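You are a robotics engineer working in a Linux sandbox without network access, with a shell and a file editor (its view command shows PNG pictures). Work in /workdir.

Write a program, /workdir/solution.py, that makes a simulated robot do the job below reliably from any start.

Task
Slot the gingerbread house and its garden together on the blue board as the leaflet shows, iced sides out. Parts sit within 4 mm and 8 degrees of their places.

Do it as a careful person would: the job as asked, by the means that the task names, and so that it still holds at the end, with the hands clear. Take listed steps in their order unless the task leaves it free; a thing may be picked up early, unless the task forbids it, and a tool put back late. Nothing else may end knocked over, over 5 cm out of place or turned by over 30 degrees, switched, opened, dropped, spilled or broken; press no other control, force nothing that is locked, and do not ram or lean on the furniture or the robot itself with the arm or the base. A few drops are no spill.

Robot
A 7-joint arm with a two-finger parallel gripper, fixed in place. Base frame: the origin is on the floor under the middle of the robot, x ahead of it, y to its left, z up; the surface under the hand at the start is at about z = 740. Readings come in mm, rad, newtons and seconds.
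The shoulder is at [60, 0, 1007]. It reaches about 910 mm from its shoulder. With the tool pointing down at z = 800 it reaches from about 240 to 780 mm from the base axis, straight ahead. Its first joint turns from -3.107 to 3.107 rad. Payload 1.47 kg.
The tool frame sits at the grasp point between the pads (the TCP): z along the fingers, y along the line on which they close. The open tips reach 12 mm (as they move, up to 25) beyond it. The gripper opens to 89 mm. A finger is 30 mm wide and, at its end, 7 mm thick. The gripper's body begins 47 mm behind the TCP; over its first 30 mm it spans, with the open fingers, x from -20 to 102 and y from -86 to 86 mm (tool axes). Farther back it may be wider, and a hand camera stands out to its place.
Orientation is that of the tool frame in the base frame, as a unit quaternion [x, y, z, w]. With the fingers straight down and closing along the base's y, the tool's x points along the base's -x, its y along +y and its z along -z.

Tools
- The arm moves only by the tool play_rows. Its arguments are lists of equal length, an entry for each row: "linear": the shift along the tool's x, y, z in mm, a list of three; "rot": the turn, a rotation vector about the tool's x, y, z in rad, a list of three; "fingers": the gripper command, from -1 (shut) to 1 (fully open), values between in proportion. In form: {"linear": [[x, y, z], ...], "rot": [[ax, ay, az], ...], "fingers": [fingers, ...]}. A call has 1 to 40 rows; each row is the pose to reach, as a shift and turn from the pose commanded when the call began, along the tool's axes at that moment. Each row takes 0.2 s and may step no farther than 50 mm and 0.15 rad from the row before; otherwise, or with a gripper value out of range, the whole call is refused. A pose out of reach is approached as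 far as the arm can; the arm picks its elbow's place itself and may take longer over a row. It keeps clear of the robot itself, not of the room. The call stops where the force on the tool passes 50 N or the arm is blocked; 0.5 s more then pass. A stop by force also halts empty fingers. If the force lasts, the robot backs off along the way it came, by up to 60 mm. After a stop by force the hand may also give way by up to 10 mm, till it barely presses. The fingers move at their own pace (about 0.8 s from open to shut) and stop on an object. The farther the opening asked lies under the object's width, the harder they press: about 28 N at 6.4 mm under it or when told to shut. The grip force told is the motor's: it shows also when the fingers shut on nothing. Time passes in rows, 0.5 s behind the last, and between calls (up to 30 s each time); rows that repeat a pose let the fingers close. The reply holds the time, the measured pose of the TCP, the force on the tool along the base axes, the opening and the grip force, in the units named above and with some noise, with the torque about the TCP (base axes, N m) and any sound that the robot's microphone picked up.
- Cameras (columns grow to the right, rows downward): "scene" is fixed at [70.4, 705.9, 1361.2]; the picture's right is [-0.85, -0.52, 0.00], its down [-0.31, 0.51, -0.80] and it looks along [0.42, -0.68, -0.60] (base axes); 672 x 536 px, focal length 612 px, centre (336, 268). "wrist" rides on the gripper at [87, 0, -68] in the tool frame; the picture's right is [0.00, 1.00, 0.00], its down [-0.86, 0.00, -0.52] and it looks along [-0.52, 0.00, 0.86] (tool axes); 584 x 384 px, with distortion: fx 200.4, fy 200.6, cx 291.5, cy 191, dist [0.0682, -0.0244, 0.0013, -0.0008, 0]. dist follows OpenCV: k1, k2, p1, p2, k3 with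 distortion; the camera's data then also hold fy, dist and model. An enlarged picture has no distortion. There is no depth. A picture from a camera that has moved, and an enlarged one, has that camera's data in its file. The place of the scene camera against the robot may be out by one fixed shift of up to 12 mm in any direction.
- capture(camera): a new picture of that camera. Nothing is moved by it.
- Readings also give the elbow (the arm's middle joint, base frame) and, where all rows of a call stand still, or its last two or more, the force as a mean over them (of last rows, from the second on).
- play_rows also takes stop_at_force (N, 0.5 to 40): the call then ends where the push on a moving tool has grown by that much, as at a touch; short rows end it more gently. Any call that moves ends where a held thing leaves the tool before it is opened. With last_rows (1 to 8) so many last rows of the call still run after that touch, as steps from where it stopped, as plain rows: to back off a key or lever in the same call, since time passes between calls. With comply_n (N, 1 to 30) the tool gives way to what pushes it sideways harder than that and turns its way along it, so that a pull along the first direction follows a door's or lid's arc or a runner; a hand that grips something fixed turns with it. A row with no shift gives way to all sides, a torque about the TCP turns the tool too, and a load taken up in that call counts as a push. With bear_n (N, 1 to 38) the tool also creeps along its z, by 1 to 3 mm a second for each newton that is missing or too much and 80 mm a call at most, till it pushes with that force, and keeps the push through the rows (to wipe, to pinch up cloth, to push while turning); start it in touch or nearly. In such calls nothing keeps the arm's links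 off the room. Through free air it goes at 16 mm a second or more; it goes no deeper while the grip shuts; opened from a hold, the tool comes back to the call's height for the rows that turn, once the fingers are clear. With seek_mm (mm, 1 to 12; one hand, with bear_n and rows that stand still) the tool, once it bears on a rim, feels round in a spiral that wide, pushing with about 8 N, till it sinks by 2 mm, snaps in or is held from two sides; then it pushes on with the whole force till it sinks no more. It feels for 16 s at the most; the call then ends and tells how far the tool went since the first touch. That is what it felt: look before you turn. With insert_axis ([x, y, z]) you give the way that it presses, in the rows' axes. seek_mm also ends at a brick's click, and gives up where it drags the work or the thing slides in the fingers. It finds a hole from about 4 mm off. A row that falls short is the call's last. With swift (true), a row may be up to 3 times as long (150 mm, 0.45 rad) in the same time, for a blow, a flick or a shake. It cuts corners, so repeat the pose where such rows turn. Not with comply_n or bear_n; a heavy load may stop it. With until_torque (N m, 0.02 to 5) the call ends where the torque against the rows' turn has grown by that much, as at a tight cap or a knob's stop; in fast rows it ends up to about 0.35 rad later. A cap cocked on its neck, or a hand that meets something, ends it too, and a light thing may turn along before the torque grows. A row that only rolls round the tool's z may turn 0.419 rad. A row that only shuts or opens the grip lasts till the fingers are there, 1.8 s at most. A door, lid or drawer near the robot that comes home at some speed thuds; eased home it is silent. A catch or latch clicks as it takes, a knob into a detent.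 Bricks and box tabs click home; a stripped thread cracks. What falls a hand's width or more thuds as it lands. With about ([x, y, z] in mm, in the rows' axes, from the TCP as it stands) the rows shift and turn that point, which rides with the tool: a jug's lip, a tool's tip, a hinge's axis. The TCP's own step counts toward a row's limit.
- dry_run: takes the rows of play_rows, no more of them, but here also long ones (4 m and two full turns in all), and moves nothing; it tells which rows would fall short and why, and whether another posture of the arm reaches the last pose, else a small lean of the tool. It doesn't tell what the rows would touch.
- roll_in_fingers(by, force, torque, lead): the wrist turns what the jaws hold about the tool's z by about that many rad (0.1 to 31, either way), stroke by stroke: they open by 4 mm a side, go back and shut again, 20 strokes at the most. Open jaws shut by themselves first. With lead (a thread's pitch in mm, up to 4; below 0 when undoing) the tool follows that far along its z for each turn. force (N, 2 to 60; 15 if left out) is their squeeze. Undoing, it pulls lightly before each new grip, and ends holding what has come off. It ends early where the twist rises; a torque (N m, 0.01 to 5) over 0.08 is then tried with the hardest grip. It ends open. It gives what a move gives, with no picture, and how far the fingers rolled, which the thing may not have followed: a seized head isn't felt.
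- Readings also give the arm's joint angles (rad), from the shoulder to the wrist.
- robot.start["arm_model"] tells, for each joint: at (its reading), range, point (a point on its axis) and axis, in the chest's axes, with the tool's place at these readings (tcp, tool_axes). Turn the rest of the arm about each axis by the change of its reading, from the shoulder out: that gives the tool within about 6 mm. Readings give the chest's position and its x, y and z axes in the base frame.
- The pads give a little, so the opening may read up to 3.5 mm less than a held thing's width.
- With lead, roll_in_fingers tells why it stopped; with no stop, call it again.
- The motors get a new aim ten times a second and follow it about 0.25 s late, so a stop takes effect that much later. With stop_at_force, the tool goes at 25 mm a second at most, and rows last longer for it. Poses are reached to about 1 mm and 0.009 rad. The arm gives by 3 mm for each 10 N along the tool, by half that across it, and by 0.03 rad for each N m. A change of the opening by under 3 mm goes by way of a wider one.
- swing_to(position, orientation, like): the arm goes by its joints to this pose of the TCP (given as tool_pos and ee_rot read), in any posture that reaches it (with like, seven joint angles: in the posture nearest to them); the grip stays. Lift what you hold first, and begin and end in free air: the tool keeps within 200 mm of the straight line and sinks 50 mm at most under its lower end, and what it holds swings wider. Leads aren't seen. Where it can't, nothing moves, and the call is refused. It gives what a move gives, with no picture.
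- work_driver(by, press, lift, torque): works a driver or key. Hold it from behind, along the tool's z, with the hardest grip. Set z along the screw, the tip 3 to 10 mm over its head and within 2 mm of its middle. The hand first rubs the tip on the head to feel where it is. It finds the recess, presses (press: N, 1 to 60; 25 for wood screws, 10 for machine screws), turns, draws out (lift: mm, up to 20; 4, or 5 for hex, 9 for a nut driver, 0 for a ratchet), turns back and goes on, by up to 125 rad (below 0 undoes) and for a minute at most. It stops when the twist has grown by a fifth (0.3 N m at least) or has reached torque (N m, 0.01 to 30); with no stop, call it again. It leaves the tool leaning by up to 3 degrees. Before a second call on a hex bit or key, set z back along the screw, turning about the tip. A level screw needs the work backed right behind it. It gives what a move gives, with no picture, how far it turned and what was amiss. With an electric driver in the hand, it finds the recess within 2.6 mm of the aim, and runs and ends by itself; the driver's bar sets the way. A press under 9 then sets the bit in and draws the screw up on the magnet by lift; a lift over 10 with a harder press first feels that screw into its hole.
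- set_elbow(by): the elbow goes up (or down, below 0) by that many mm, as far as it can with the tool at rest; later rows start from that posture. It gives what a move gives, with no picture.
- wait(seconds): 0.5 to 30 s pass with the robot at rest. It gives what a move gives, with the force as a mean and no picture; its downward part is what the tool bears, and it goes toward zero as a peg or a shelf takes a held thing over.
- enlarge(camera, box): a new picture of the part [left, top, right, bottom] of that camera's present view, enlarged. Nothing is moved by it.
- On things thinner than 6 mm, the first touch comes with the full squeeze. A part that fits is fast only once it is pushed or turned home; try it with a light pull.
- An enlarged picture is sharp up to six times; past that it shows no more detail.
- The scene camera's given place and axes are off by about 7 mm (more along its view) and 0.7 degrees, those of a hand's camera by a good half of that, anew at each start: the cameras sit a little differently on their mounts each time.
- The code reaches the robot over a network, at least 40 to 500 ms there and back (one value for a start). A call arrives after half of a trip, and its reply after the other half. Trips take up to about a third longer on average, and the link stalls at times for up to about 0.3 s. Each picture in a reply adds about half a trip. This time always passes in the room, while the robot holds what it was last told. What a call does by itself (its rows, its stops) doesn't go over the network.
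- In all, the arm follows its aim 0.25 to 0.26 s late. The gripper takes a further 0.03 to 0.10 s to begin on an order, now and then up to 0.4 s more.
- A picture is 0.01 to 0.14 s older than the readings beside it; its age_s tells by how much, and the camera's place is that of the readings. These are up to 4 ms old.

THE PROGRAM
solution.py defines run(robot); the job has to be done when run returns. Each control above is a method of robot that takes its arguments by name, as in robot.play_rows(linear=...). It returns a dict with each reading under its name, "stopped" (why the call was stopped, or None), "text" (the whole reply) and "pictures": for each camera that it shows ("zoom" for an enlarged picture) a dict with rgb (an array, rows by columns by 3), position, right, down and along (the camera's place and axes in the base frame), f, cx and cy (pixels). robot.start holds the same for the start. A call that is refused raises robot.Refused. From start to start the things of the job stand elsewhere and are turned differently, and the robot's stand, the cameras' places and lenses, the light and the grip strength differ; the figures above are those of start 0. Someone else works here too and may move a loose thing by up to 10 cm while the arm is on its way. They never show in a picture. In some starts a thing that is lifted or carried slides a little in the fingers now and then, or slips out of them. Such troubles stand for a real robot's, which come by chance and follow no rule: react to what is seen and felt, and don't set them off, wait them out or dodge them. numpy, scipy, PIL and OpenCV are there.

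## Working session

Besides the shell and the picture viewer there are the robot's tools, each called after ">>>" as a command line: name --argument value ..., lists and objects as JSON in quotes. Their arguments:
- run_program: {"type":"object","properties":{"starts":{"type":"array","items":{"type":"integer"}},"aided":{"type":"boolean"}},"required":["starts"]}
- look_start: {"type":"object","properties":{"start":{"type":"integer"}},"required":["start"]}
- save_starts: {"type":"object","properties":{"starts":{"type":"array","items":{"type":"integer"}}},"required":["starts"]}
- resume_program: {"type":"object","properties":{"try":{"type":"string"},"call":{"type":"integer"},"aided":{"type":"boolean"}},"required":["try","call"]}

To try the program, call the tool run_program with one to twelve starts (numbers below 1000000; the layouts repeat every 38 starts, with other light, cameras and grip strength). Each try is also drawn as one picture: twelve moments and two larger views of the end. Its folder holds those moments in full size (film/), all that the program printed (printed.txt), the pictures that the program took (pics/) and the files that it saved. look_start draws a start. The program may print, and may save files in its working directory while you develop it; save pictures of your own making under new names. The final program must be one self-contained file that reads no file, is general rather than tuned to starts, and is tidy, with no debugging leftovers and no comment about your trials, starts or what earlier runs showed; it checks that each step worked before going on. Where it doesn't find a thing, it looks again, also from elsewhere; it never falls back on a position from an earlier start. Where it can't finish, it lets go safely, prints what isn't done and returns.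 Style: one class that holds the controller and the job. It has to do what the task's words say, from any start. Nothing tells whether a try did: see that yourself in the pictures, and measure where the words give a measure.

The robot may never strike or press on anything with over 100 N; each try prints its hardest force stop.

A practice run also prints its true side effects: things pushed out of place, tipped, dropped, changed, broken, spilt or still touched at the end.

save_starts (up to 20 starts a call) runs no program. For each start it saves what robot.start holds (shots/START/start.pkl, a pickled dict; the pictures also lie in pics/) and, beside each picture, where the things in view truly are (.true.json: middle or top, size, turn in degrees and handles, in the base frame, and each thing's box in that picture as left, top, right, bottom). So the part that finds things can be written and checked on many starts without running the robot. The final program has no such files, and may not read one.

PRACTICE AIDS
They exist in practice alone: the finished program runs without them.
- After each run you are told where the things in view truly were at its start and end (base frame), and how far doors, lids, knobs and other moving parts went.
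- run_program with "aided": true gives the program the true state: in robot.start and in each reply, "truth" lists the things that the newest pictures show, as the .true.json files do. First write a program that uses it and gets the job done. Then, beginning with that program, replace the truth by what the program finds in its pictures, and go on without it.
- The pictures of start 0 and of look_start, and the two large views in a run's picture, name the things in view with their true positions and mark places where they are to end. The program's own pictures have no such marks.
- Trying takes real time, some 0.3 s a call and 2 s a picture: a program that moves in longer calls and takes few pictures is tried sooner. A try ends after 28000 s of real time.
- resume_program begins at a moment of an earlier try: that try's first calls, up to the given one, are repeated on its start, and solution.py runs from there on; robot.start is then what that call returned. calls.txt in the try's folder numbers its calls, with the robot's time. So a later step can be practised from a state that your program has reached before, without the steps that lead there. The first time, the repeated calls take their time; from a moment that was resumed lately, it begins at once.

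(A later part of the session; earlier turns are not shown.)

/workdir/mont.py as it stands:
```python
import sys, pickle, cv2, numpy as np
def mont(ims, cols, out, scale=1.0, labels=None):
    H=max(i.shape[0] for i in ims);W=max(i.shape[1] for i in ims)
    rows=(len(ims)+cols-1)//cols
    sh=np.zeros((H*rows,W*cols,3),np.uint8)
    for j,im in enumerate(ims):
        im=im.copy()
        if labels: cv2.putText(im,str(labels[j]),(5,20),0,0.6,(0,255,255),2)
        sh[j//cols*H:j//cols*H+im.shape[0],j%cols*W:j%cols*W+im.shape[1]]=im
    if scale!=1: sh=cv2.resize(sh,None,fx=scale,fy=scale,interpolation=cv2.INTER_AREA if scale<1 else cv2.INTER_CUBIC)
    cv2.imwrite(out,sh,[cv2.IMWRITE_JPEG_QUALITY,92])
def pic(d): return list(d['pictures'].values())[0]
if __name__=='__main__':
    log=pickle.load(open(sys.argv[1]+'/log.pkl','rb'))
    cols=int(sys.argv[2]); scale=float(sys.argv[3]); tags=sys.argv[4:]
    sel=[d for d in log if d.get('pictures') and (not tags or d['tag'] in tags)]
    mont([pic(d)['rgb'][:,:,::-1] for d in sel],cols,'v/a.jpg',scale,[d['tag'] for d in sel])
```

View /workdir/v/a.jpg

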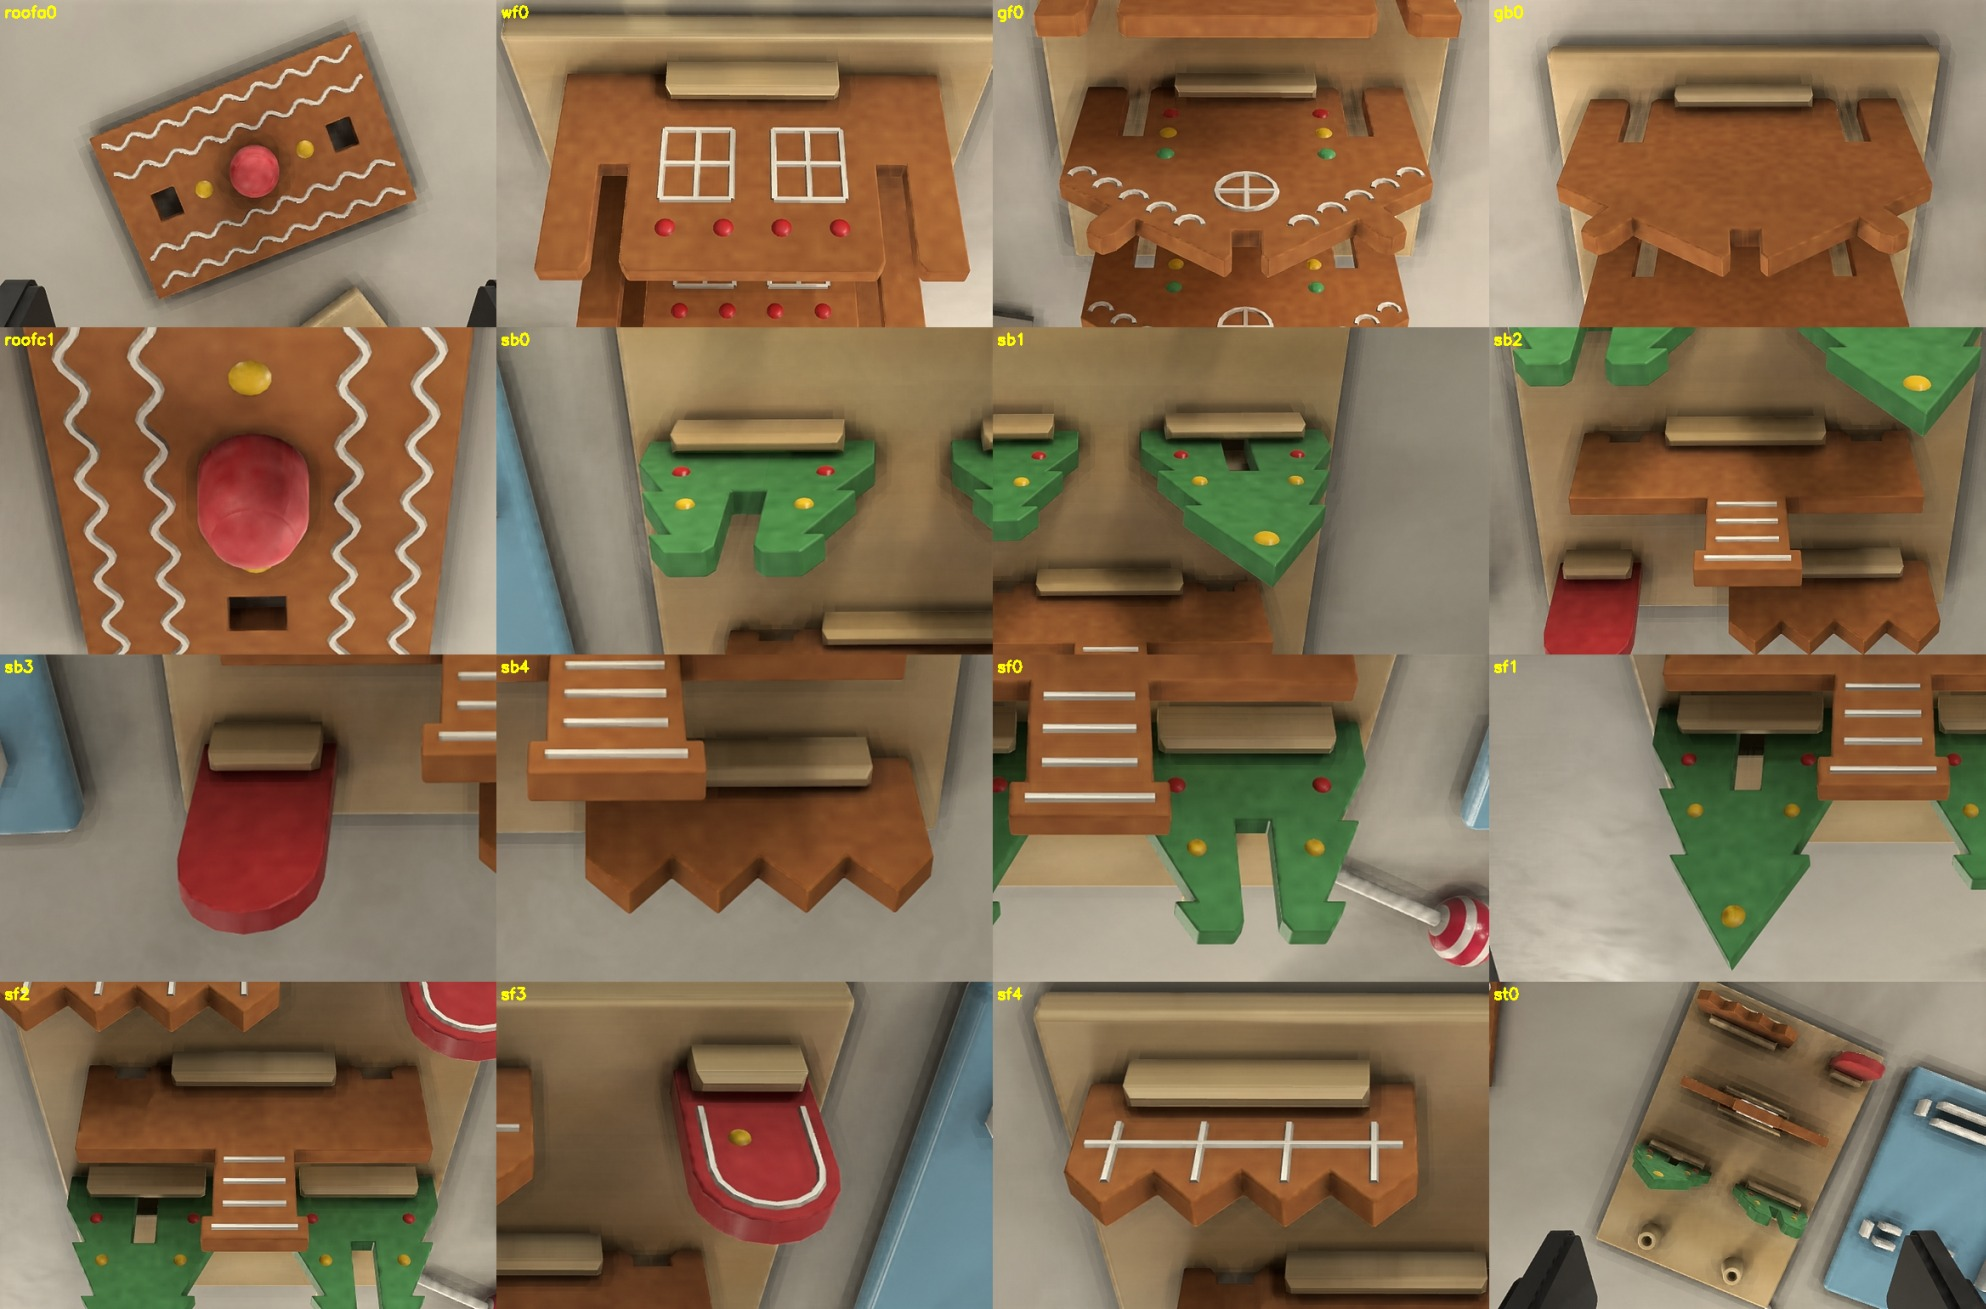

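```bash
cd /workdir; cat > t1.py <<'E'
import pickle, numpy as np
from scipy.spatial.transform import Rotation as Rot
np.set_printoptions(precision=3, suppress=True, linewidth=150)
for run in ('007_start4','008_start4'):
    log=pickle.load(open(f'runs/{run}/log.pkl','rb'))
    for d in log[:16]:
        k='zoom' if 'zoom' in d['pictures'] else 'wrist'
        pc=d['pictures'][k]
        Rc=np.array([pc['right'],pc['down'],pc['along']]).T
        print(d['tag'], 'tool_pos' in d, pc['position'], d['R'].T@(pc['position']-d['p']), np.degrees(Rot.from_matrix(d['R'].T@Rc).as_rotvec()), pc['f'],pc['cx'],pc['cy'],pc['rgb'].shape, pc.get('fy'))
for s in range(8):
    d=pickle.load(open(f'shots/{s}/start.pkl','rb')); pc=d['pictures']['wrist']; R=Rot.from_quat(d['ee_rot']).as_matrix()
    Rc=np.array([pc['right'],pc['down'],pc['along']]).T
    print(s,R.T@(pc['position']-d['tool_pos']), np.degrees(Rot.from_matrix(R.T@Rc).as_rotvec()), pc['dist'], pc['cx'])
import json
from collections import defaultdict
for s in range(38):
    T={}
    for c in ('scene','wrist'):
        for t in json.load(open(f'shots/{s}/pics/000_{c}.true.json'))['things']: T[(t['name'],tuple(t['centre']))]=t
    out=[]
    for r in [t for t in T.values() if t['name']=='biscuit rack']:
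        Rz=Rot.from_euler('z',r['yaw'],degrees=True).as_matrix()
        for t in T.values():
            q=Rz.T@(np.array(t['centre'])-r['centre'])
            if t is not r and abs(q[0])<75 and abs(q[1])<110: out.append(f"{t['name'].split()[-1][:4]} {q[0]:.0f},{q[1]:.0f} {t['yaw']-r['yaw']:.0f}")
        out.append(str(r['size']))
    if s<14: print(s,' | '.join(out))
    for t in T.values():
        if t['name']=='leaflet' and s<14: print('     ',t)
E
python3 t1.py
```

```text
start True [ 279.6  282.4 1147. ] [ 86.    0.2 -68.4] [-24.375 -24.408  87.58 ] 200.4 291.5 191.0 (384, 584, 3) 200.6
b0 False [413.5  -4.3 978.1] [ 86.523   0.281 -68.411] [-24.352 -24.517  87.556] 200.4 291.5 191.0 (384, 584, 3) 200.6
b0z False [413.5  -4.3 978. ] [ 86.524   0.281 -68.311] [-24.344 -24.516  87.564] 441.9 293.5 196.0 (385, 584, 3) None
b0z0 False [413.4  -4.2 978. ] [ 86.651   0.341 -68.311] [-24.337 -24.513  87.561] 1032.9 28.3 210.4 (385, 584, 3) None
b0z1 False [413.4  -4.2 978. ] [ 86.651   0.341 -68.311] [-24.334 -24.512  87.558] 914.0 219.9 420.0 (385, 584, 3) None
b0z2 False [413.4  -4.2 978. ] [ 86.651   0.341 -68.311] [-24.33  -24.508  87.555] 1161.6 517.4 22.8 (385, 584, 3) None
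b0z3 False [413.4  -4.2 978. ] [ 86.651   0.341 -68.311] [-24.336 -24.508  87.554] 982.0 636.2 311.5 (385, 584, 3) None
b0z4 False [413.4  -4.1 978. ] [ 86.685   0.435 -68.311] [-24.338 -24.507  87.557] 1089.2 288.9 130.3 (385, 584, 3) None
b1 False [540.9  84.3 976.7] [ 86.802   0.561 -68.302] [-24.347 -24.44   87.543] 200.4 291.5 191.0 (384, 584, 3) 200.6
b1z False [540.9  84.3 976.8] [ 86.802   0.561 -68.402] [-24.352 -24.431  87.534] 439.2 291.4 192.7 (385, 584, 3) None
b1z0 False [540.9  84.3 976.8] [ 86.802   0.561 -68.402] [-24.355 -24.431  87.53 ] 907.4 214.1 414.0 (385, 584, 3) None
b1z1 False [540.9  84.3 976.8] [ 86.802   0.561 -68.402] [-24.355 -24.43   87.528] 966.7 509.1 331.3 (385, 584, 3) None
b1z2 False [540.9  84.3 976.8] [ 86.802   0.561 -68.402] [-24.355 -24.43   87.528] 1177.0 173.0 -42.9 (385, 584, 3) None
b1z3 False [540.9  84.3 976.8] [ 86.802   0.561 -68.402] [-24.355 -24.43   87.528] 1196.7 533.0 -46.5 (385, 584, 3) None
b1z4 False [540.9  84.3 976.8] [ 86.802   0.561 -68.402] [-24.355 -24.43   87.528] 1046.2 212.1 177.1 (385, 584, 3) None
b2 False [675.4 -49.2 977.2] [ 86.827  -0.1   -68.548] [-24.423 -24.338  87.609] 200.4 291.5 191.0 (384, 584, 3) 200.6
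start True [ 279.6  282.4 1147. ] [ 86.    0.2 -68.4] [-24.375 -24.408  87.58 ] 200.4 291.5 191.0 (384, 584, 3) 200.6
roofa0 False [344.8 244.9 965.1] [ 86.411   0.145 -68.401] [-24.362 -24.434  87.539] 607.6 299.0 195.6 (385, 584, 3) None
wf0 False [293.1 136.5 912.4] [ 85.814   0.305 -68.178] [-24.343 -24.465  87.568] 922.3 300.6 197.0 (385, 584, 3) None
wf1 False [293.1 136.5 912.4] [ 85.814   0.305 -68.178] [-24.338 -24.458  87.56 ] 1023.5 301.8 -51.8 (385, 584, 3) None
gf0 False [ 439.3  183.3 1024.3] [ 85.877   0.228 -68.265] [-24.42  -24.306  87.533] 956.8 291.7 223.3 (385, 584, 3) None
gf1 False [ 439.3  183.3 1024.3] [ 85.877   0.228 -68.265] [-24.419 -24.31   87.526] 1078.9 291.7 53.7 (385, 584, 3) None
ws0 False [410.6 310.3 994.3] [ 86.581   0.227 -68.434] [-24.428 -24.436  87.517] 785.6 447.9 275.9 (385, 584, 3) None
ws1 False [410.7 310.2 994.4] [ 86.432   0.215 -68.521] [-24.433 -24.438  87.533] 735.9 157.9 102.4 (385, 584, 3) None
roofb0 False [366.6 337.8 917.9] [ 87.007   0.154 -68.546] [-24.399 -24.404  87.443] 593.9 294.5 197.0 (385, 584, 3) None
roofb1 False [366.5 337.8 917.9] [ 87.007   0.054 -68.546] [-24.395 -24.396  87.445] 1237.1 297.8 174.1 (385, 584, 3) None
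gb0 False [ 761.7  288.  1005.1] [ 86.891   0.3   -68.255] [-24.457 -24.454  87.595] 842.5 295.7 192.6 (385, 584, 3) None
gb1 False [ 762.4  286.5 1005. ] [ 87.095   1.943 -68.151] [-24.454 -24.466  87.691] 752.0 295.3 48.8 (385, 584, 3) None
roofc0 False [366.4 103.5 897.5] [ 86.21   -0.226 -68.067] [-24.462 -24.295  87.581] 597.9 290.1 192.7 (385, 584, 3) None
roofc1 False [366.4 103.5 897.5] [ 86.21   -0.226 -68.067] [-24.463 -24.3    87.574] 1247.3 288.5 155.4 (385, 584, 3) None
sb0 False [ 694.6 -291.5 1013.4] [ 86.761  -0.461 -68.423] [-24.456 -24.343  87.534] 1249.0 479.6 303.9 (385, 584, 3) None
sb1 False [ 694.6 -291.5 1013.4] [ 86.761  -0.461 -68.423] [-24.454 -24.345  87.529] 1007.4 128.6 259.8 (385, 584, 3) None
0 [ 86.4   0.1 -68.3] [-24.476 -24.433  87.648] [ 0.068 -0.024  0.001 -0.001  0.   ] 291.5
1 [ 86.9  -0.4 -68.7] [-24.329 -24.405  87.606] [ 0.068 -0.024  0.001 -0.001  0.   ] 291.5
2 [ 86.9   0.4 -68.3] [-24.327 -24.25   87.621] [ 0.068 -0.024  0.001 -0.001  0.   ] 291.5
3 [ 86.8  -0.3 -68.4] [-24.386 -24.434  87.615] [ 0.068 -0.024  0.001 -0.001  0.   ] 291.5
4 [ 86.    0.2 -68.4] [-24.375 -24.408  87.58 ] [ 0.068 -0.024  0.001 -0.001  0.   ] 291.5
5 [ 86.9   0.  -68.2] [-24.432 -24.386  87.534] [ 0.068 -0.024  0.001 -0.001  0.   ] 291.5
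6 [ 86.7   0.6 -68.4] [-24.509 -24.471  87.669] [ 0.068 -0.024  0.001 -0.001  0.   ] 291.5
7 [ 86.3   0.5 -68.5] [-24.346 -24.421  87.551] [ 0.068 -0.024  0.001 -0.001  0.   ] 291.5
0 ridg -0,-33 0 | door -53,-90 0 | fenc 30,-90 0 | half -40,27 0 | half 41,26 0 | [150.0, 220.0, 26.0]
1 wall -0,-90 0 | gabl 0,27 0 | wall -0,-33 0 | gabl 0,88 0 | [150.0, 220.0, 22.0]
2 wall -1,-90 0 | gabl -1,27 0 | wall -1,-33 0 | gabl -0,88 0 | [150.0, 220.0, 22.0]
3 wall 0,-90 0 | gabl 0,27 0 | wall 0,-33 0 | gabl 1,88 0 | [150.0, 220.0, 22.0]
4 wall -1,-89 0 | gabl -1,28 0 | wall -0,-33 0 | gabl -1,89 0 | [150.0, 220.0, 22.0]
5 ridg -0,-33 0 | door -53,-90 0 | fenc 29,-90 0 | half -41,28 0 | half 40,27 0 | [150.0, 220.0, 26.0]
6 ridg -0,-33 0 | door -53,-90 0 | fenc 30,-90 0 | half -40,27 0 | half 40,27 0 | [150.0, 220.0, 26.0]
7 wall 0,-90 0 | gabl -1,27 0 | wall -1,-33 0 | gabl -1,88 0 | [150.0, 220.0, 22.0]
8 ridg 0,-33 0 | door -53,-90 0 | fenc 30,-90 0 | half -40,27 0 | half 40,27 0 | [150.0, 220.0, 26.0]
9 wall -1,-90 0 | gabl 0,27 0 | wall -1,-33 0 | gabl -0,88 0 | [150.0, 220.0, 22.0]
10 wall -1,-90 0 | gabl 0,27 0 | wall -1,-33 0 | gabl 1,88 0 | [150.0, 220.0, 22.0] | ridg 0,-33 0 | door -53,-89 0 | fenc 30,-90 0 | half -39,28 0 | half 40,27 0 | [150.0, 220.0, 26.0]
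11 ridg 0,-33 0 | door -52,-90 0 | fenc 30,-90 0 | half -40,26 0 | half 40,27 0 | [150.0, 220.0, 26.0]
12 loll 74,102 128 | ridg -0,-33 0 | door -53,-90 0 | fenc 30,-89 0 | half -40,27 0 | half 40,28 0 | [150.0, 220.0, 26.0] | wall 0,-90 0 | gabl 0,27 0 | wall 0,-33 0 | gabl 1,88 0 | [150.0, 220.0, 22.0]
13 ridg -0,-33 0 | door -54,-90 0 | fenc 29,-91 0 | half -40,27 0 | half 40,26 0 | [150.0, 220.0, 26.0]
```

```bash
cd /workdir; cat > rect.py <<'E'
import pickle, numpy as np, cv2
def load(run):
    log=pickle.load(open(f'runs/{run}/log.pkl','rb'))
    return {d['tag']:d['pictures']['zoom' if 'zoom' in d['pictures'] else 'wrist'] for d in log}
def rectify(pc, O, U, Vv, ur, vr, s, step=10, camfix=None):
    us=np.arange(ur[0],ur[1],1/s); vs=np.arange(vr[1],vr[0],-1/s)
    P=np.asarray(O,float)+us[None,:,None]*np.asarray(U)+vs[:,None,None]*np.asarray(Vv)
    Rc=np.array([pc['right'],pc['down'],pc['along']]).T; c=pc['position']
    if camfix is not None: c=c+Rc@camfix[:3,3]; Rc=Rc@camfix[:3,:3]
    q=(P-c)@Rc
    im=cv2.remap(pc['rgb'][:,:,::-1].copy(),(pc['cx']+pc['f']*q[...,0]/q[...,2]).astype(np.float32),(pc['cy']+pc['f']*q[...,1]/q[...,2]).astype(np.float32),cv2.INTER_CUBIC)
    ov=im.copy()
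    for u in np.arange(np.ceil(ur[0]/step)*step,ur[1],step):
        x=int(round((u-ur[0])*s)); cv2.line(ov,(x,0),(x,im.shape[0]),(0,255,255),1)
    for v in np.arange(np.ceil(vr[0]/step)*step,vr[1],step):
        y=int(round((vr[1]-v)*s)); cv2.line(ov,(0,y),(im.shape[1],y),(0,255,255),1)
    im=cv2.addWeighted(im,0.7,ov,0.3,0)
    for u in np.arange(np.ceil(ur[0]/step)*step,ur[1],step): cv2.putText(im,f'{u:.0f}',(int((u-ur[0])*s)-8,12),0,0.35,(255,255,255),1)
    for v in np.arange(np.ceil(vr[0]/step)*step,vr[1],step): cv2.putText(im,f'{v:.0f}',(0,int((vr[1]-v)*s)+4),0,0.35,(255,255,255),1)
    return im
if __name__=='__main__':
    L=load('007_start4')
    cv2.imwrite('v/a.jpg',rectify(L['b4z'],[540,-50,758],[0,-1,0],[1,0,0],(-140,140),(-105,105),4.5))
E
python3 rect.py
```

```text
(no output)
```

View /workdir/v/a.jpg

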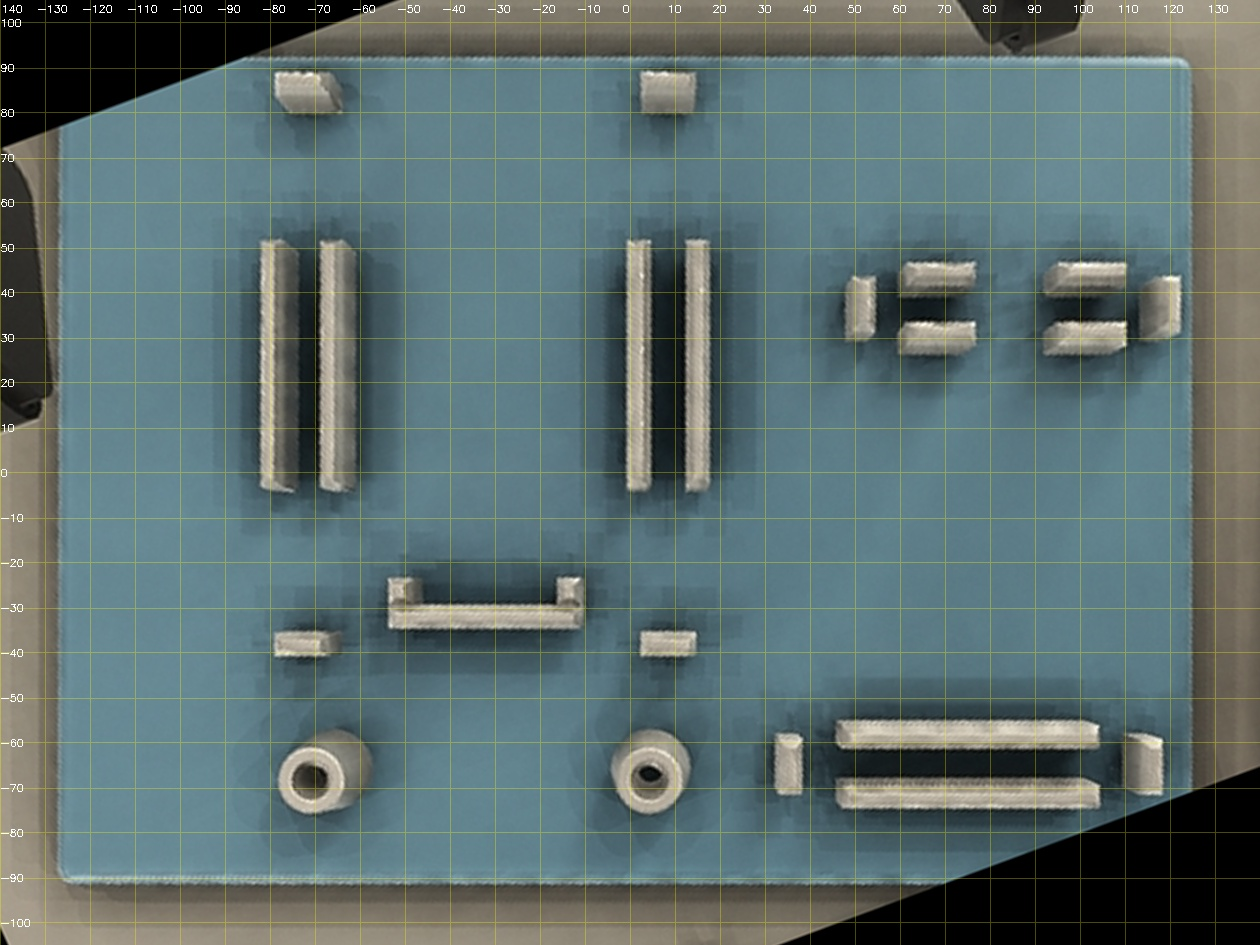

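```bash
cd /workdir; mkdir -p src; cat > src/a_mesh.py <<'E'
from collections import namedtuple
from types import SimpleNamespace

import cv2
import numpy as np
from scipy.spatial.transform import Rotation


# ---------------------------------------------------------------- poses (4 x 4 matrices, mm)

def pose(position=(0, 0, 0), rotation=None):
    matrix = np.eye(4)
    matrix[:3, 3] = position
    if rotation is not None:
        matrix[:3, :3] = rotation
    return matrix


def shift(x=0.0, y=0.0, z=0.0):
    return pose((x, y, z))


def turn(axis, degrees):
    return pose(rotation=Rotation.from_euler(axis, degrees, degrees=True).as_matrix())


def nudge(six):
    """The pose of a shift (mm) and a rotation vector (rad)."""
    return pose(six[:3], Rotation.from_rotvec(six[3:]).as_matrix())


def as_six(matrix):
    return np.r_[matrix[:3, 3], Rotation.from_matrix(matrix[:3, :3]).as_rotvec()]


def inverse(matrix):
    return pose(-matrix[:3, :3].T @ matrix[:3, 3], matrix[:3, :3].T)


def apply(matrix, points):
    return np.asarray(points, float) @ matrix[:3, :3].T + matrix[:3, 3]


def unit(vectors):
    return vectors / np.maximum(np.linalg.norm(vectors, axis=-1, keepdims=True), 1e-12)


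def heading(matrix):
    """The turn of a pose's x axis about the vertical, in degrees."""
    return np.degrees(np.arctan2(matrix[1, 0], matrix[0, 0]))


def gap_between(a, b):
    """Distance (mm) and angle (degrees) between two poses."""
    six = as_six(inverse(a) @ b)
    return np.linalg.norm(six[:3]), np.degrees(np.linalg.norm(six[3:]))


# ---------------------------------------------------------------- solids

TABLE, BLUE, WHITE, WOOD, BISCUIT, GREEN, RED, BLACK = range(8)

# triangles with their colours; edges with the normals of the two faces that meet there
Mesh = namedtuple("Mesh", "triangles colours edges flanks")


def triangulate(ring):
    """Cuts a flat polygon into triangles by clipping its ears."""
    normal = np.cross(ring, np.roll(ring, -1, axis=0)).sum(axis=0)
    left, triangles = list(range(len(ring))), []
    while len(left) > 3:
        for k in range(len(left)):
            ear = [left[k - 1], left[k], left[(k + 1) % len(left)]]
            corners, others = ring[ear], ring[[i for i in left if i not in ear]]
            sides = np.roll(corners, -1, axis=0) - corners
            inside = (np.cross(sides[:, None], others - corners[:, None]) @ normal >= 0).all(axis=0)
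            if np.cross(sides[0], sides[1]) @ normal > 0 and not inside.any():
                break
        triangles.append(ear)
        del left[k]
    return triangles + [left]


def loft(rings, colour, closed=True):
    """The solid through flat rings of equally many corners, each anticlockwise seen from the next one."""
    rings = np.asarray(rings, float)
    count, size = rings.shape[:2]
    points = rings.reshape(-1, 3)
    faces = [[r * size + i, r * size + (i + 1) % size, (r + 1) * size + (i + 1) % size, (r + 1) * size + i]
             for r in range(count - 1) for i in range(size)]
    if closed:
        faces += [list(range(size))[::-1], list(range((count - 1) * size, count * size))]
    triangles, flanks = [], {}
    for face in faces:
        ring = points[face]
        normal = unit(np.cross(ring, np.roll(ring, -1, axis=0)).sum(axis=0))
        triangles += [ring[t] for t in (triangulate(ring) if len(face) > 4 else ([0, 1, 2], [0, 2, 3]))]
        for a, b in zip(face, face[1:] + face[:1]):
            flanks.setdefault((min(a, b), max(a, b)), []).append(normal)
    return Mesh(np.array(triangles), np.full(len(triangles), colour), points[np.array(list(flanks))],
                np.array([(normals[0], normals[-1] * (1 if len(normals) > 1 else -1)) for normals in flanks.values()]))


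def join(meshes):
    return Mesh(*(np.concatenate(fields) for fields in zip(*meshes)))


def moved(mesh, matrix):
    return Mesh(apply(matrix, mesh.triangles), mesh.colours, apply(matrix, mesh.edges), mesh.flanks @ matrix[:3, :3].T)


def block(x, y, length, width, foot, top, colour, bevel=0.0):
    """An upright box with its middle at x, y and a bevel round its top."""
    def ring(inset, z):
        return [(x + sx * (length / 2 - inset), y + sy * (width / 2 - inset), z)
                for sx, sy in ((-1, -1), (1, -1), (1, 1), (-1, 1))]
    return loft([ring(0, foot), ring(0, top - bevel)] + ([ring(bevel, top)] if bevel else []), colour)


def lathe(profile, colour, x=0.0, y=0.0, sides=16, closed=True):
    """A turned solid from (radius, height) pairs."""
    angles = (np.arange(sides) + 0.5) * 2 * np.pi / sides
    return loft([np.c_[x + r * np.cos(angles), y + r * np.sin(angles), np.full(sides, z)] for r, z in profile],
                colour, closed)


def plate(half_outline, colour, thickness=7.0):
    """An upright plate from the right half of its outline (x, z), given from the foot up. Its iced face looks to -y."""
    outline = list(half_outline) + [(-x, z) for x, z in half_outline[::-1] if x]
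    return loft([[(x, y, z) for x, z in outline] for y in (thickness / 2, -thickness / 2)], colour)


def cast(mesh, origin, rays):
    """What rays from one point meet first: distance (in ray lengths), colour and face normal."""
    corners = (mesh.triangles - origin).astype(np.float32)
    normals = np.cross(corners[:, 1] - corners[:, 0], corners[:, 2] - corners[:, 0])
    heights = (normals * corners[:, 0]).sum(axis=1)
    facing = heights < 0
    corners, normals, heights, colours = corners[facing], normals[facing], heights[facing], mesh.colours[facing]
    distance, colour, normal = np.full(len(rays), np.inf), np.full(len(rays), TABLE), np.zeros((len(rays), 3))
    rays = rays.astype(np.float32)
    within = np.ones((len(rays), len(corners)), bool)
    for k in range(3):
        within &= rays @ np.cross(corners[:, k], corners[:, k - 1]).T >= 0
    ray, face = np.nonzero(within)
    reach = heights[face] / np.minimum((rays[ray] * normals[face]).sum(axis=1), -1e-9)
    order = np.argsort(-reach)
    ray, face = ray[order], face[order]
    distance[ray], colour[ray], normal[ray] = reach[order], colours[face], unit(normals[face])
    return distance, colour, normal
E
cat > shapes_dev.py <<'E'
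import sys; sys.path.insert(0,'src')
from a_mesh import *
BOARD0=dict(hx=-30,hy=23,wo=40,rl=55,rw=5,gap=8.2,rh=10,bev=1.5,so=61.5,sl=12,sw=5,sh=10,dy=-33,dl=43,dw=5,dh=12,dso=18.5,dsy=-27,dsl=8,dsh=12,
 kx=36,ky=-66,kr0=9,kr1=7,kh=18,kr2=4.5,kr3=3.3,kd=2,fx=76,fy=-66,fl=57,fgap=8.2,fso=39.5,fsl=12,tx=86,ty=35,to=16.5,tl=16,tgap=8.2,tso=33.5,L=260,W=190,bb=1.0)
def board(d):
    p=SimpleNamespace(**d); m=[block(0,0,p.L,p.W,-10,0,BLUE,p.bb)]
    for s in (-1,1):
        for t in (-1,1):
            m.append(block(p.hx+s*p.wo+t*(p.gap+p.rw)/2,p.hy,p.rw,p.rl,0,p.rh,WHITE,p.bev))
            m.append(block(p.hx+s*p.wo,p.hy+t*p.so,p.sl,p.sw,0,p.sh,WHITE,p.bev))
            m.append(block(p.tx+s*p.to,p.ty+t*(p.tgap+p.rw)/2,p.tl,p.rw,0,p.rh,WHITE,p.bev))
        m.append(block(p.hx+s*p.dso,p.dsy,p.sw,p.dsl,0,p.dsh,WHITE,p.bev))
        m.append(block(p.fx,p.fy+s*(p.fgap+p.rw)/2,p.fl,p.rw,0,p.rh,WHITE,p.bev))
        m.append(block(p.fx+s*p.fso,p.fy,p.sw,p.fsl,0,p.sh,WHITE,p.bev))
        m.append(block(p.tx+s*p.tso,p.ty,p.sw,p.fsl,0,p.sh,WHITE,p.bev))
        m.append(lathe([(p.kr0,0),(p.kr1,p.kh),(p.kr2,p.kh),(p.kr3,p.kh-p.kd),(p.kr3,0)],WHITE,p.hx+s*p.kx,p.ky,closed=False))
    m.append(block(p.hx,p.dy,p.dl,p.dw,0,p.dh,WHITE,p.bev))
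    return join(m)
E
cat > devfit.py <<'E'
"""shape + pose + hand-eye fitting (development only)"""
import pickle, sys, time
from shapes_dev import *
from scipy.ndimage import gaussian_filter1d
np.set_printoptions(precision=3, suppress=True, linewidth=160)
PAL=np.array([[0,0,0],[-.28,.14,0],[0,0,.2],[.17,-.33,-.1],[.6,-.6,-.5],[-.6,-.5,-.5],[1.2,.1,-.6],[0,0,-1.2]])
def feat(rgb):
    l=np.log(rgb.astype(np.float32)+10); return np.dstack([l[...,0]-l[...,1],l[...,2]-l[...,1],l.mean(2)])
def loadv(run,tags=None):
    out={}
    for d in pickle.load(open(f'runs/{run}/log.pkl','rb')):
        if 'zoom' in d['pictures'] and (tags is None or d['tag'] in tags):
            pc=d['pictures']['zoom']
            R=Rotation.from_matrix(np.array([pc['right'],pc['down'],pc['along']]).T).as_matrix()
            out[d['tag']]=SimpleNamespace(tag=d['tag'],pc=pc,rgb=pc['rgb'],F=feat(pc['rgb']),cam=pose(pc['position'],R),f=pc['f'],c=np.array([pc['cx'],pc['cy']]),tool=pose(d['p'],d['R']))
    return out
def project(v,cam,P,fs=0):
    q=apply(inverse(cam),P); return v.c+v.f*(1+fs)*q[...,:2]/q[...,2:],q[...,2]
def samples(v,cam,mesh,world,spacing=7):
    o=cam[:3,3]; E=mesh.edges
    s=((E[:,:1]-o)*mesh.flanks).sum(2)<0
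    crease=(mesh.flanks[:,0]*mesh.flanks[:,1]).sum(1)<0.6
    cand=np.nonzero((s[:,0]!=s[:,1])|(s.all(1)&crease))[0]
    uv,z=project(v,cam,E[cand]); ok=(z>20).all(1); cand,uv=cand[ok],uv[ok]
    L=np.linalg.norm(uv[:,1]-uv[:,0],axis=1); n=np.where(L>4,np.clip(L//spacing,1,200),0).astype(int)
    k=np.repeat(np.arange(len(cand)),n); t=(np.arange(n.sum())-np.repeat(np.cumsum(n)-n,n)+.5)/n[k]
    P=E[cand[k],0]*(1-t[:,None])+E[cand[k],1]*t[:,None]
    d=unit(uv[k,1]-uv[k,0]); nrm=np.c_[-d[:,1],d[:,0]]
    px,z=project(v,cam,P); H,W=v.F.shape[:2]
    ok=(px>3).all(1)&(px<[W-4,H-4]).all(1)
    e,t,px,z,nrm=cand[k][ok],t[ok],px[ok],z[ok],nrm[ok]
    def ray(p): return np.c_[(p-v.c)/v.f,np.ones(len(p))]@cam[:3,:3].T
    d0,_,_=cast(world,o,ray(px))
    da,ca,na=cast(world,o,ray(px-1.5*nrm)); db,cb,nb=cast(world,o,ray(px+1.5*nrm))
    vis=(d0>z-0.7)&(ca!=BLACK)&(cb!=BLACK)&((ca!=cb)|((na*nb).sum(1)<0.6))
    return e[vis],t[vis],px[vis],nrm[vis],ca[vis],cb[vis],z[vis]
def search(v,px,nrm,ca,cb,reach,sigma=1.0):
    o=np.arange(-reach-3,reach+4)
    tan=np.c_[nrm[:,1],-nrm[:,0]]
    prof=0
    for a in (-1.5,0,1.5):
        g=(px[:,None]+o[None,:,None]*nrm[:,None]+a*tan[:,None]).astype(np.float32)
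        prof=prof+cv2.remap(v.F,g[...,0],g[...,1],cv2.INTER_LINEAR,borderMode=cv2.BORDER_REPLICATE)/3
    G=gaussian_filter1d(prof,sigma,axis=1,order=1,mode='nearest')
    w=np.array([1,1,.35]); dv=unit((PAL[cb]-PAL[ca])*w)
    r=np.where((ca==cb)[:,None],np.abs(G[...,2])*.35,(G*w*dv[:,None]).sum(2))
    rr=r*np.exp(-0.5*(o/(reach*0.9))**2)
    pk=(r[:,1:-1]>=r[:,:-2])&(r[:,1:-1]>=r[:,2:])
    i=np.where(pk,rr[:,1:-1],-1)[:,2:-2].argmax(1)+3; ar=np.arange(len(px))
    a,b,c=r[ar,i-1],r[ar,i],r[ar,i+1]
    off=o[i]+np.clip(0.5*(a-c)/np.minimum(a-2*b+c,-1e-9),-1,1)
    return off,np.where(pk[ar,i-1],b,0)
def fingers(v,w=89):
    return moved(join([block(0,s*(w/2+10),36,26,-70,17,BLACK) for s in (-1,1)]),v.tool)
def fit(views,build,x0,sig,reaches=(14,10,6,4,3,3),other=None,verbose=True,samew=0.3):
    """x: dict of params; build(x)->mesh in world; cam params c0..c5, fs"""
    x=dict(x0); keys=[k for k in x if sig.get(k,sig['*'])>0]
    def cams(x,v): return v.cam@nudge([x[f'c{i}'] for i in range(6)])
    for reach in reaches:
        mesh=build(x); S=[]
        for v in views:
            cam=cams(x,v); world=join([mesh,fingers(v)]+([other] if other else []))
            e,t,px,nrm,ca,cb,z=samples(v,cam,mesh,world)
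            if len(e)==0: continue
            off,st=search(v,px,nrm,ca,cb,reach)
            w=np.clip(st/0.02,0,1)*np.where(ca==cb,samew,1)*(st>0.006)
            S.append((v,e,t,px+off[:,None]*nrm,nrm,w,ca,cb))
        def res(x,mesh):
            out=[]
            for v,e,t,q,nrm,w,*_ in S:
                P=mesh.edges[e,0]*(1-t[:,None])+mesh.edges[e,1]*t[:,None]
                out.append(((project(v,cams(x,v),P,x.get('fs',0))[0]+[x.get('du',0),x.get('dv',0)]-q)*nrm).sum(1))
            return np.concatenate(out)
        W=np.concatenate([s[5] for s in S]); r0=res(x,mesh); J=[]
        for k in keys:
            h=1e-5 if k in('c3','c4','c5','fs') else 1e-3
            y=dict(x); y[k]+=h
            J.append((res(y,mesh if (k[0]=='c' and k[1:].isdigit()) or k in('fs','du','dv') else build(y))-r0)/h)
        J=np.array(J).T; pw=np.array([1/sig.get(k,sig['*'])**2 for k in keys]); dx0=np.array([x[k]-x0[k] for k in keys]); d=np.zeros(len(keys))
        for it in range(8):
            r=r0+J@d; sc=max(0.7,reach/3*0.8**it); w=W/(1+(r/sc)**2)/sc**2*0.3
            Hs=J.T@(J*w[:,None])+np.diag(pw); d=-np.linalg.solve(Hs,J.T@(w*r0)+pw*dx0)
        for k,dd in zip(keys,d): x[k]+=dd
        r=r0+J@d
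        if verbose: print(reach,len(r),'med',np.median(np.abs(r[W>0.2])).round(3),'inl',np.mean(np.abs(r[W>.2])<1.5).round(2))
    sd=np.sqrt(np.diag(np.linalg.inv(Hs)))
    return x,dict(zip(keys,sd)),S
def draw(v,x,mesh,other=None,s=2):
    cam=v.cam@nudge([x[f'c{i}'] for i in range(6)])
    e,t,px,nrm,ca,cb,z=samples(v,cam,mesh,join([mesh,fingers(v)]+([other] if other else [])),3)
    px=v.c+(px-v.c)*(1+x.get('fs',0))+[x.get('du',0),x.get('dv',0)]
    im=cv2.resize(v.rgb[:,:,::-1],None,fx=s,fy=s,interpolation=cv2.INTER_CUBIC)
    for p,a,b in zip(px,ca,cb): cv2.circle(im,tuple(((p+.5)*s-.5).round().astype(int)),1,(0,255,255) if a!=b else (255,0,255),-1)
    return im
E
cat > t2.py <<'E'
from devfit import *
V=loadv('007_start4')
x=dict(BOARD0,X=540,Y=-50,Z=750,A=-90,c0=0,c1=0,c2=0,c3=0,c4=0,c5=0,fs=0,du=0,dv=0)
b0=board(x)
T=lambda x: shift(x['X'],x['Y'],x['Z'])@turn('z',x['A'])
sig={'*':0,'X':5,'Y':5,'Z':3,'A':2,'c0':5,'c1':5,'c2':5,'c3':.01,'c4':.01,'c5':.01}
wide=[v for k,v in V.items() if k.endswith('z')]
t=time.time()
x,sd,S=fit(wide,lambda x:moved(b0,T(x)),x,sig,(14,10,6,4))
print({k:round(float(x[k]),4) for k in sd},time.time()-t)
sig.update({'*':2,'fs':0.01,'du':1,'dv':1,'L':0.01,'W':0.01})
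x,sd,S=fit(list(V.values()),lambda x:moved(board(x),T(x)),x,sig,(10,7,5,3,3))
print(' '.join(f'{k}={x[k]:.2f}' if k[0]!='c' and k!='fs' else f'{k}={x[k]:.4f}({sd[k]:.4f})' for k in sd),time.time()-t)
pickle.dump(x,open('board_x.pkl','wb'))
from mont import mont
m=moved(board(x),T(x))
mont([draw(V[k],x,m,s=1.5) for k in ('b2z1','b4z2','b0z1','b1z0')],2,'v/a.jpg')
E
python3 t2.py
```

```text
14 2726 med 0.867 inl 0.69
10 2740 med 0.85 inl 0.71
6 2738 med 0.831 inl 0.71
4 2739 med 0.802 inl 0.73
{'X': 540.0181, 'Y': -50.0203, 'Z': 752.5967, 'A': -89.3487, 'c0': -2.5618, 'c1': -3.8512, 'c2': -1.7619, 'c3': -0.0084, 'c4': 0.0047, 'c5': -0.0084} 0.15704870223999023
10 11570 med 0.351 inl 0.89
7 11610 med 0.335 inl 0.92
5 11866 med 0.336 inl 0.92
3 11866 med 0.327 inl 0.94
3 11890 med 0.327 inl 0.93
hx=-30.10 hy=22.07 wo=40.13 rl=54.18 rw=5.17 gap=7.84 rh=11.99 bev=1.99 so=61.45 sl=12.06 sw=5.13 sh=12.12 dy=-33.40 dl=42.28 dw=5.20 dh=11.31 dso=18.45 dsy=-27.82 dsl=6.14 dsh=12.19 kx=36.12 ky=-68.19 kr0=9.12 kr1=7.16 kh=15.95 kr2=4.10 kr3=2.84 kd=2.10 fx=76.22 fy=-66.22 fl=56.27 fgap=7.86 fso=39.40 fsl=12.09 tx=86.20 ty=35.05 to=16.55 tl=15.08 tgap=7.82 tso=33.36 L=260.01 W=189.99 bb=2.67 X=540.39 Y=-50.01 Z=753.13 A=-89.41 c0=-2.5191(0.1448) c1=-2.0010(0.0814) c2=-1.0927(0.2554) c3=-0.0012(0.0003) c4=0.0038(0.0005) c5=-0.0094(0.0010) fs=-0.0008(0.0010) du=-0.39 dv=-0.34 4.232916831970215
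```

View /workdir/v/a.jpg

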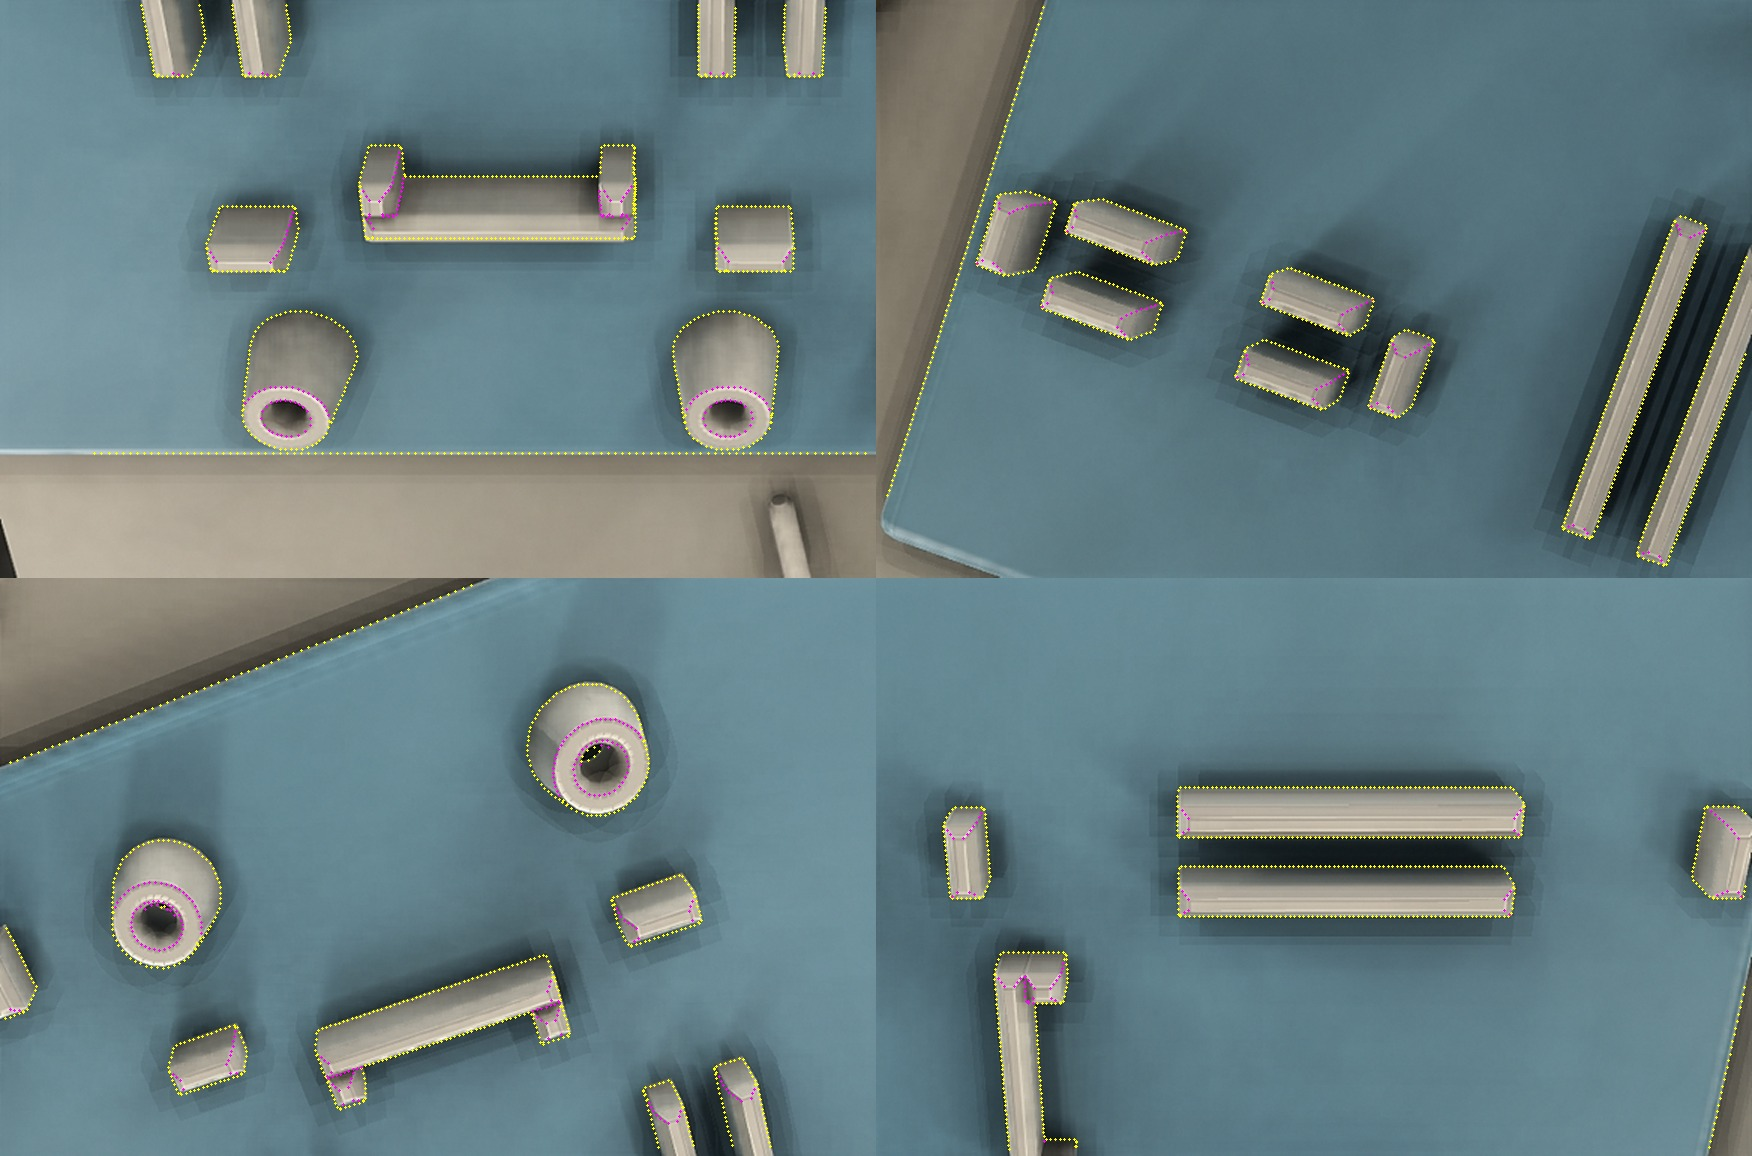

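```bash
cd /workdir; cat > t3.py <<'E'
from rect import *
from shapes_dev import *
from mont import mont
x=pickle.load(open('board_x.pkl','rb')); C=nudge([x[f'c{i}'] for i in range(6)])
L=load('008_start4')
def face(tag,c,yaw,side,w,h,s):
    T=shift(c[0],c[1],751)@turn('z',yaw)
    return rectify(L[tag],apply(T,[0,side*3.5,0]),T[:3,0],[0,0,1],(-w,w),(-8,h),s,5,C)
a=face('wf0',(474,195),-72,-1,65,75,7); b=face('gb0',(643,250),-72,1,65,106,7); c=face('sb2',(521,-283),-93,1,65,75,7)
d=face('sf0',(583,-247),-93,-1,35,66,6.5); e=face('sf1',(578,-327),-93,-1,35,90,6.5)
f=face('sf3',(467,-227),-93,-1,22,55,7); g=face('sf4',(462,-310),-93,-1,42,45,7)
sh=np.zeros((1400,1830,3),np.uint8)
def put(im,x,y): sh[y:y+im.shape[0],x:x+im.shape[1]]=im[:1400-y,:1830-x]
put(a,0,0);put(b,0,590);put(c,915,0);put(d,915,585);put(e,1372,585);put(f,1520,1000+0) if 0 else None
cv2.imwrite('v/a.jpg',sh,[1,92])
mont([f,g,rectify(L['roofa0'],[366,235,748],turn('z',92)[:3,0],turn('z',92)[:3,1],(-65,65),(-42,42),5.2,5,C)],3,'v/b.jpg')
E
python3 t3.py
```

```text
(no output)
```

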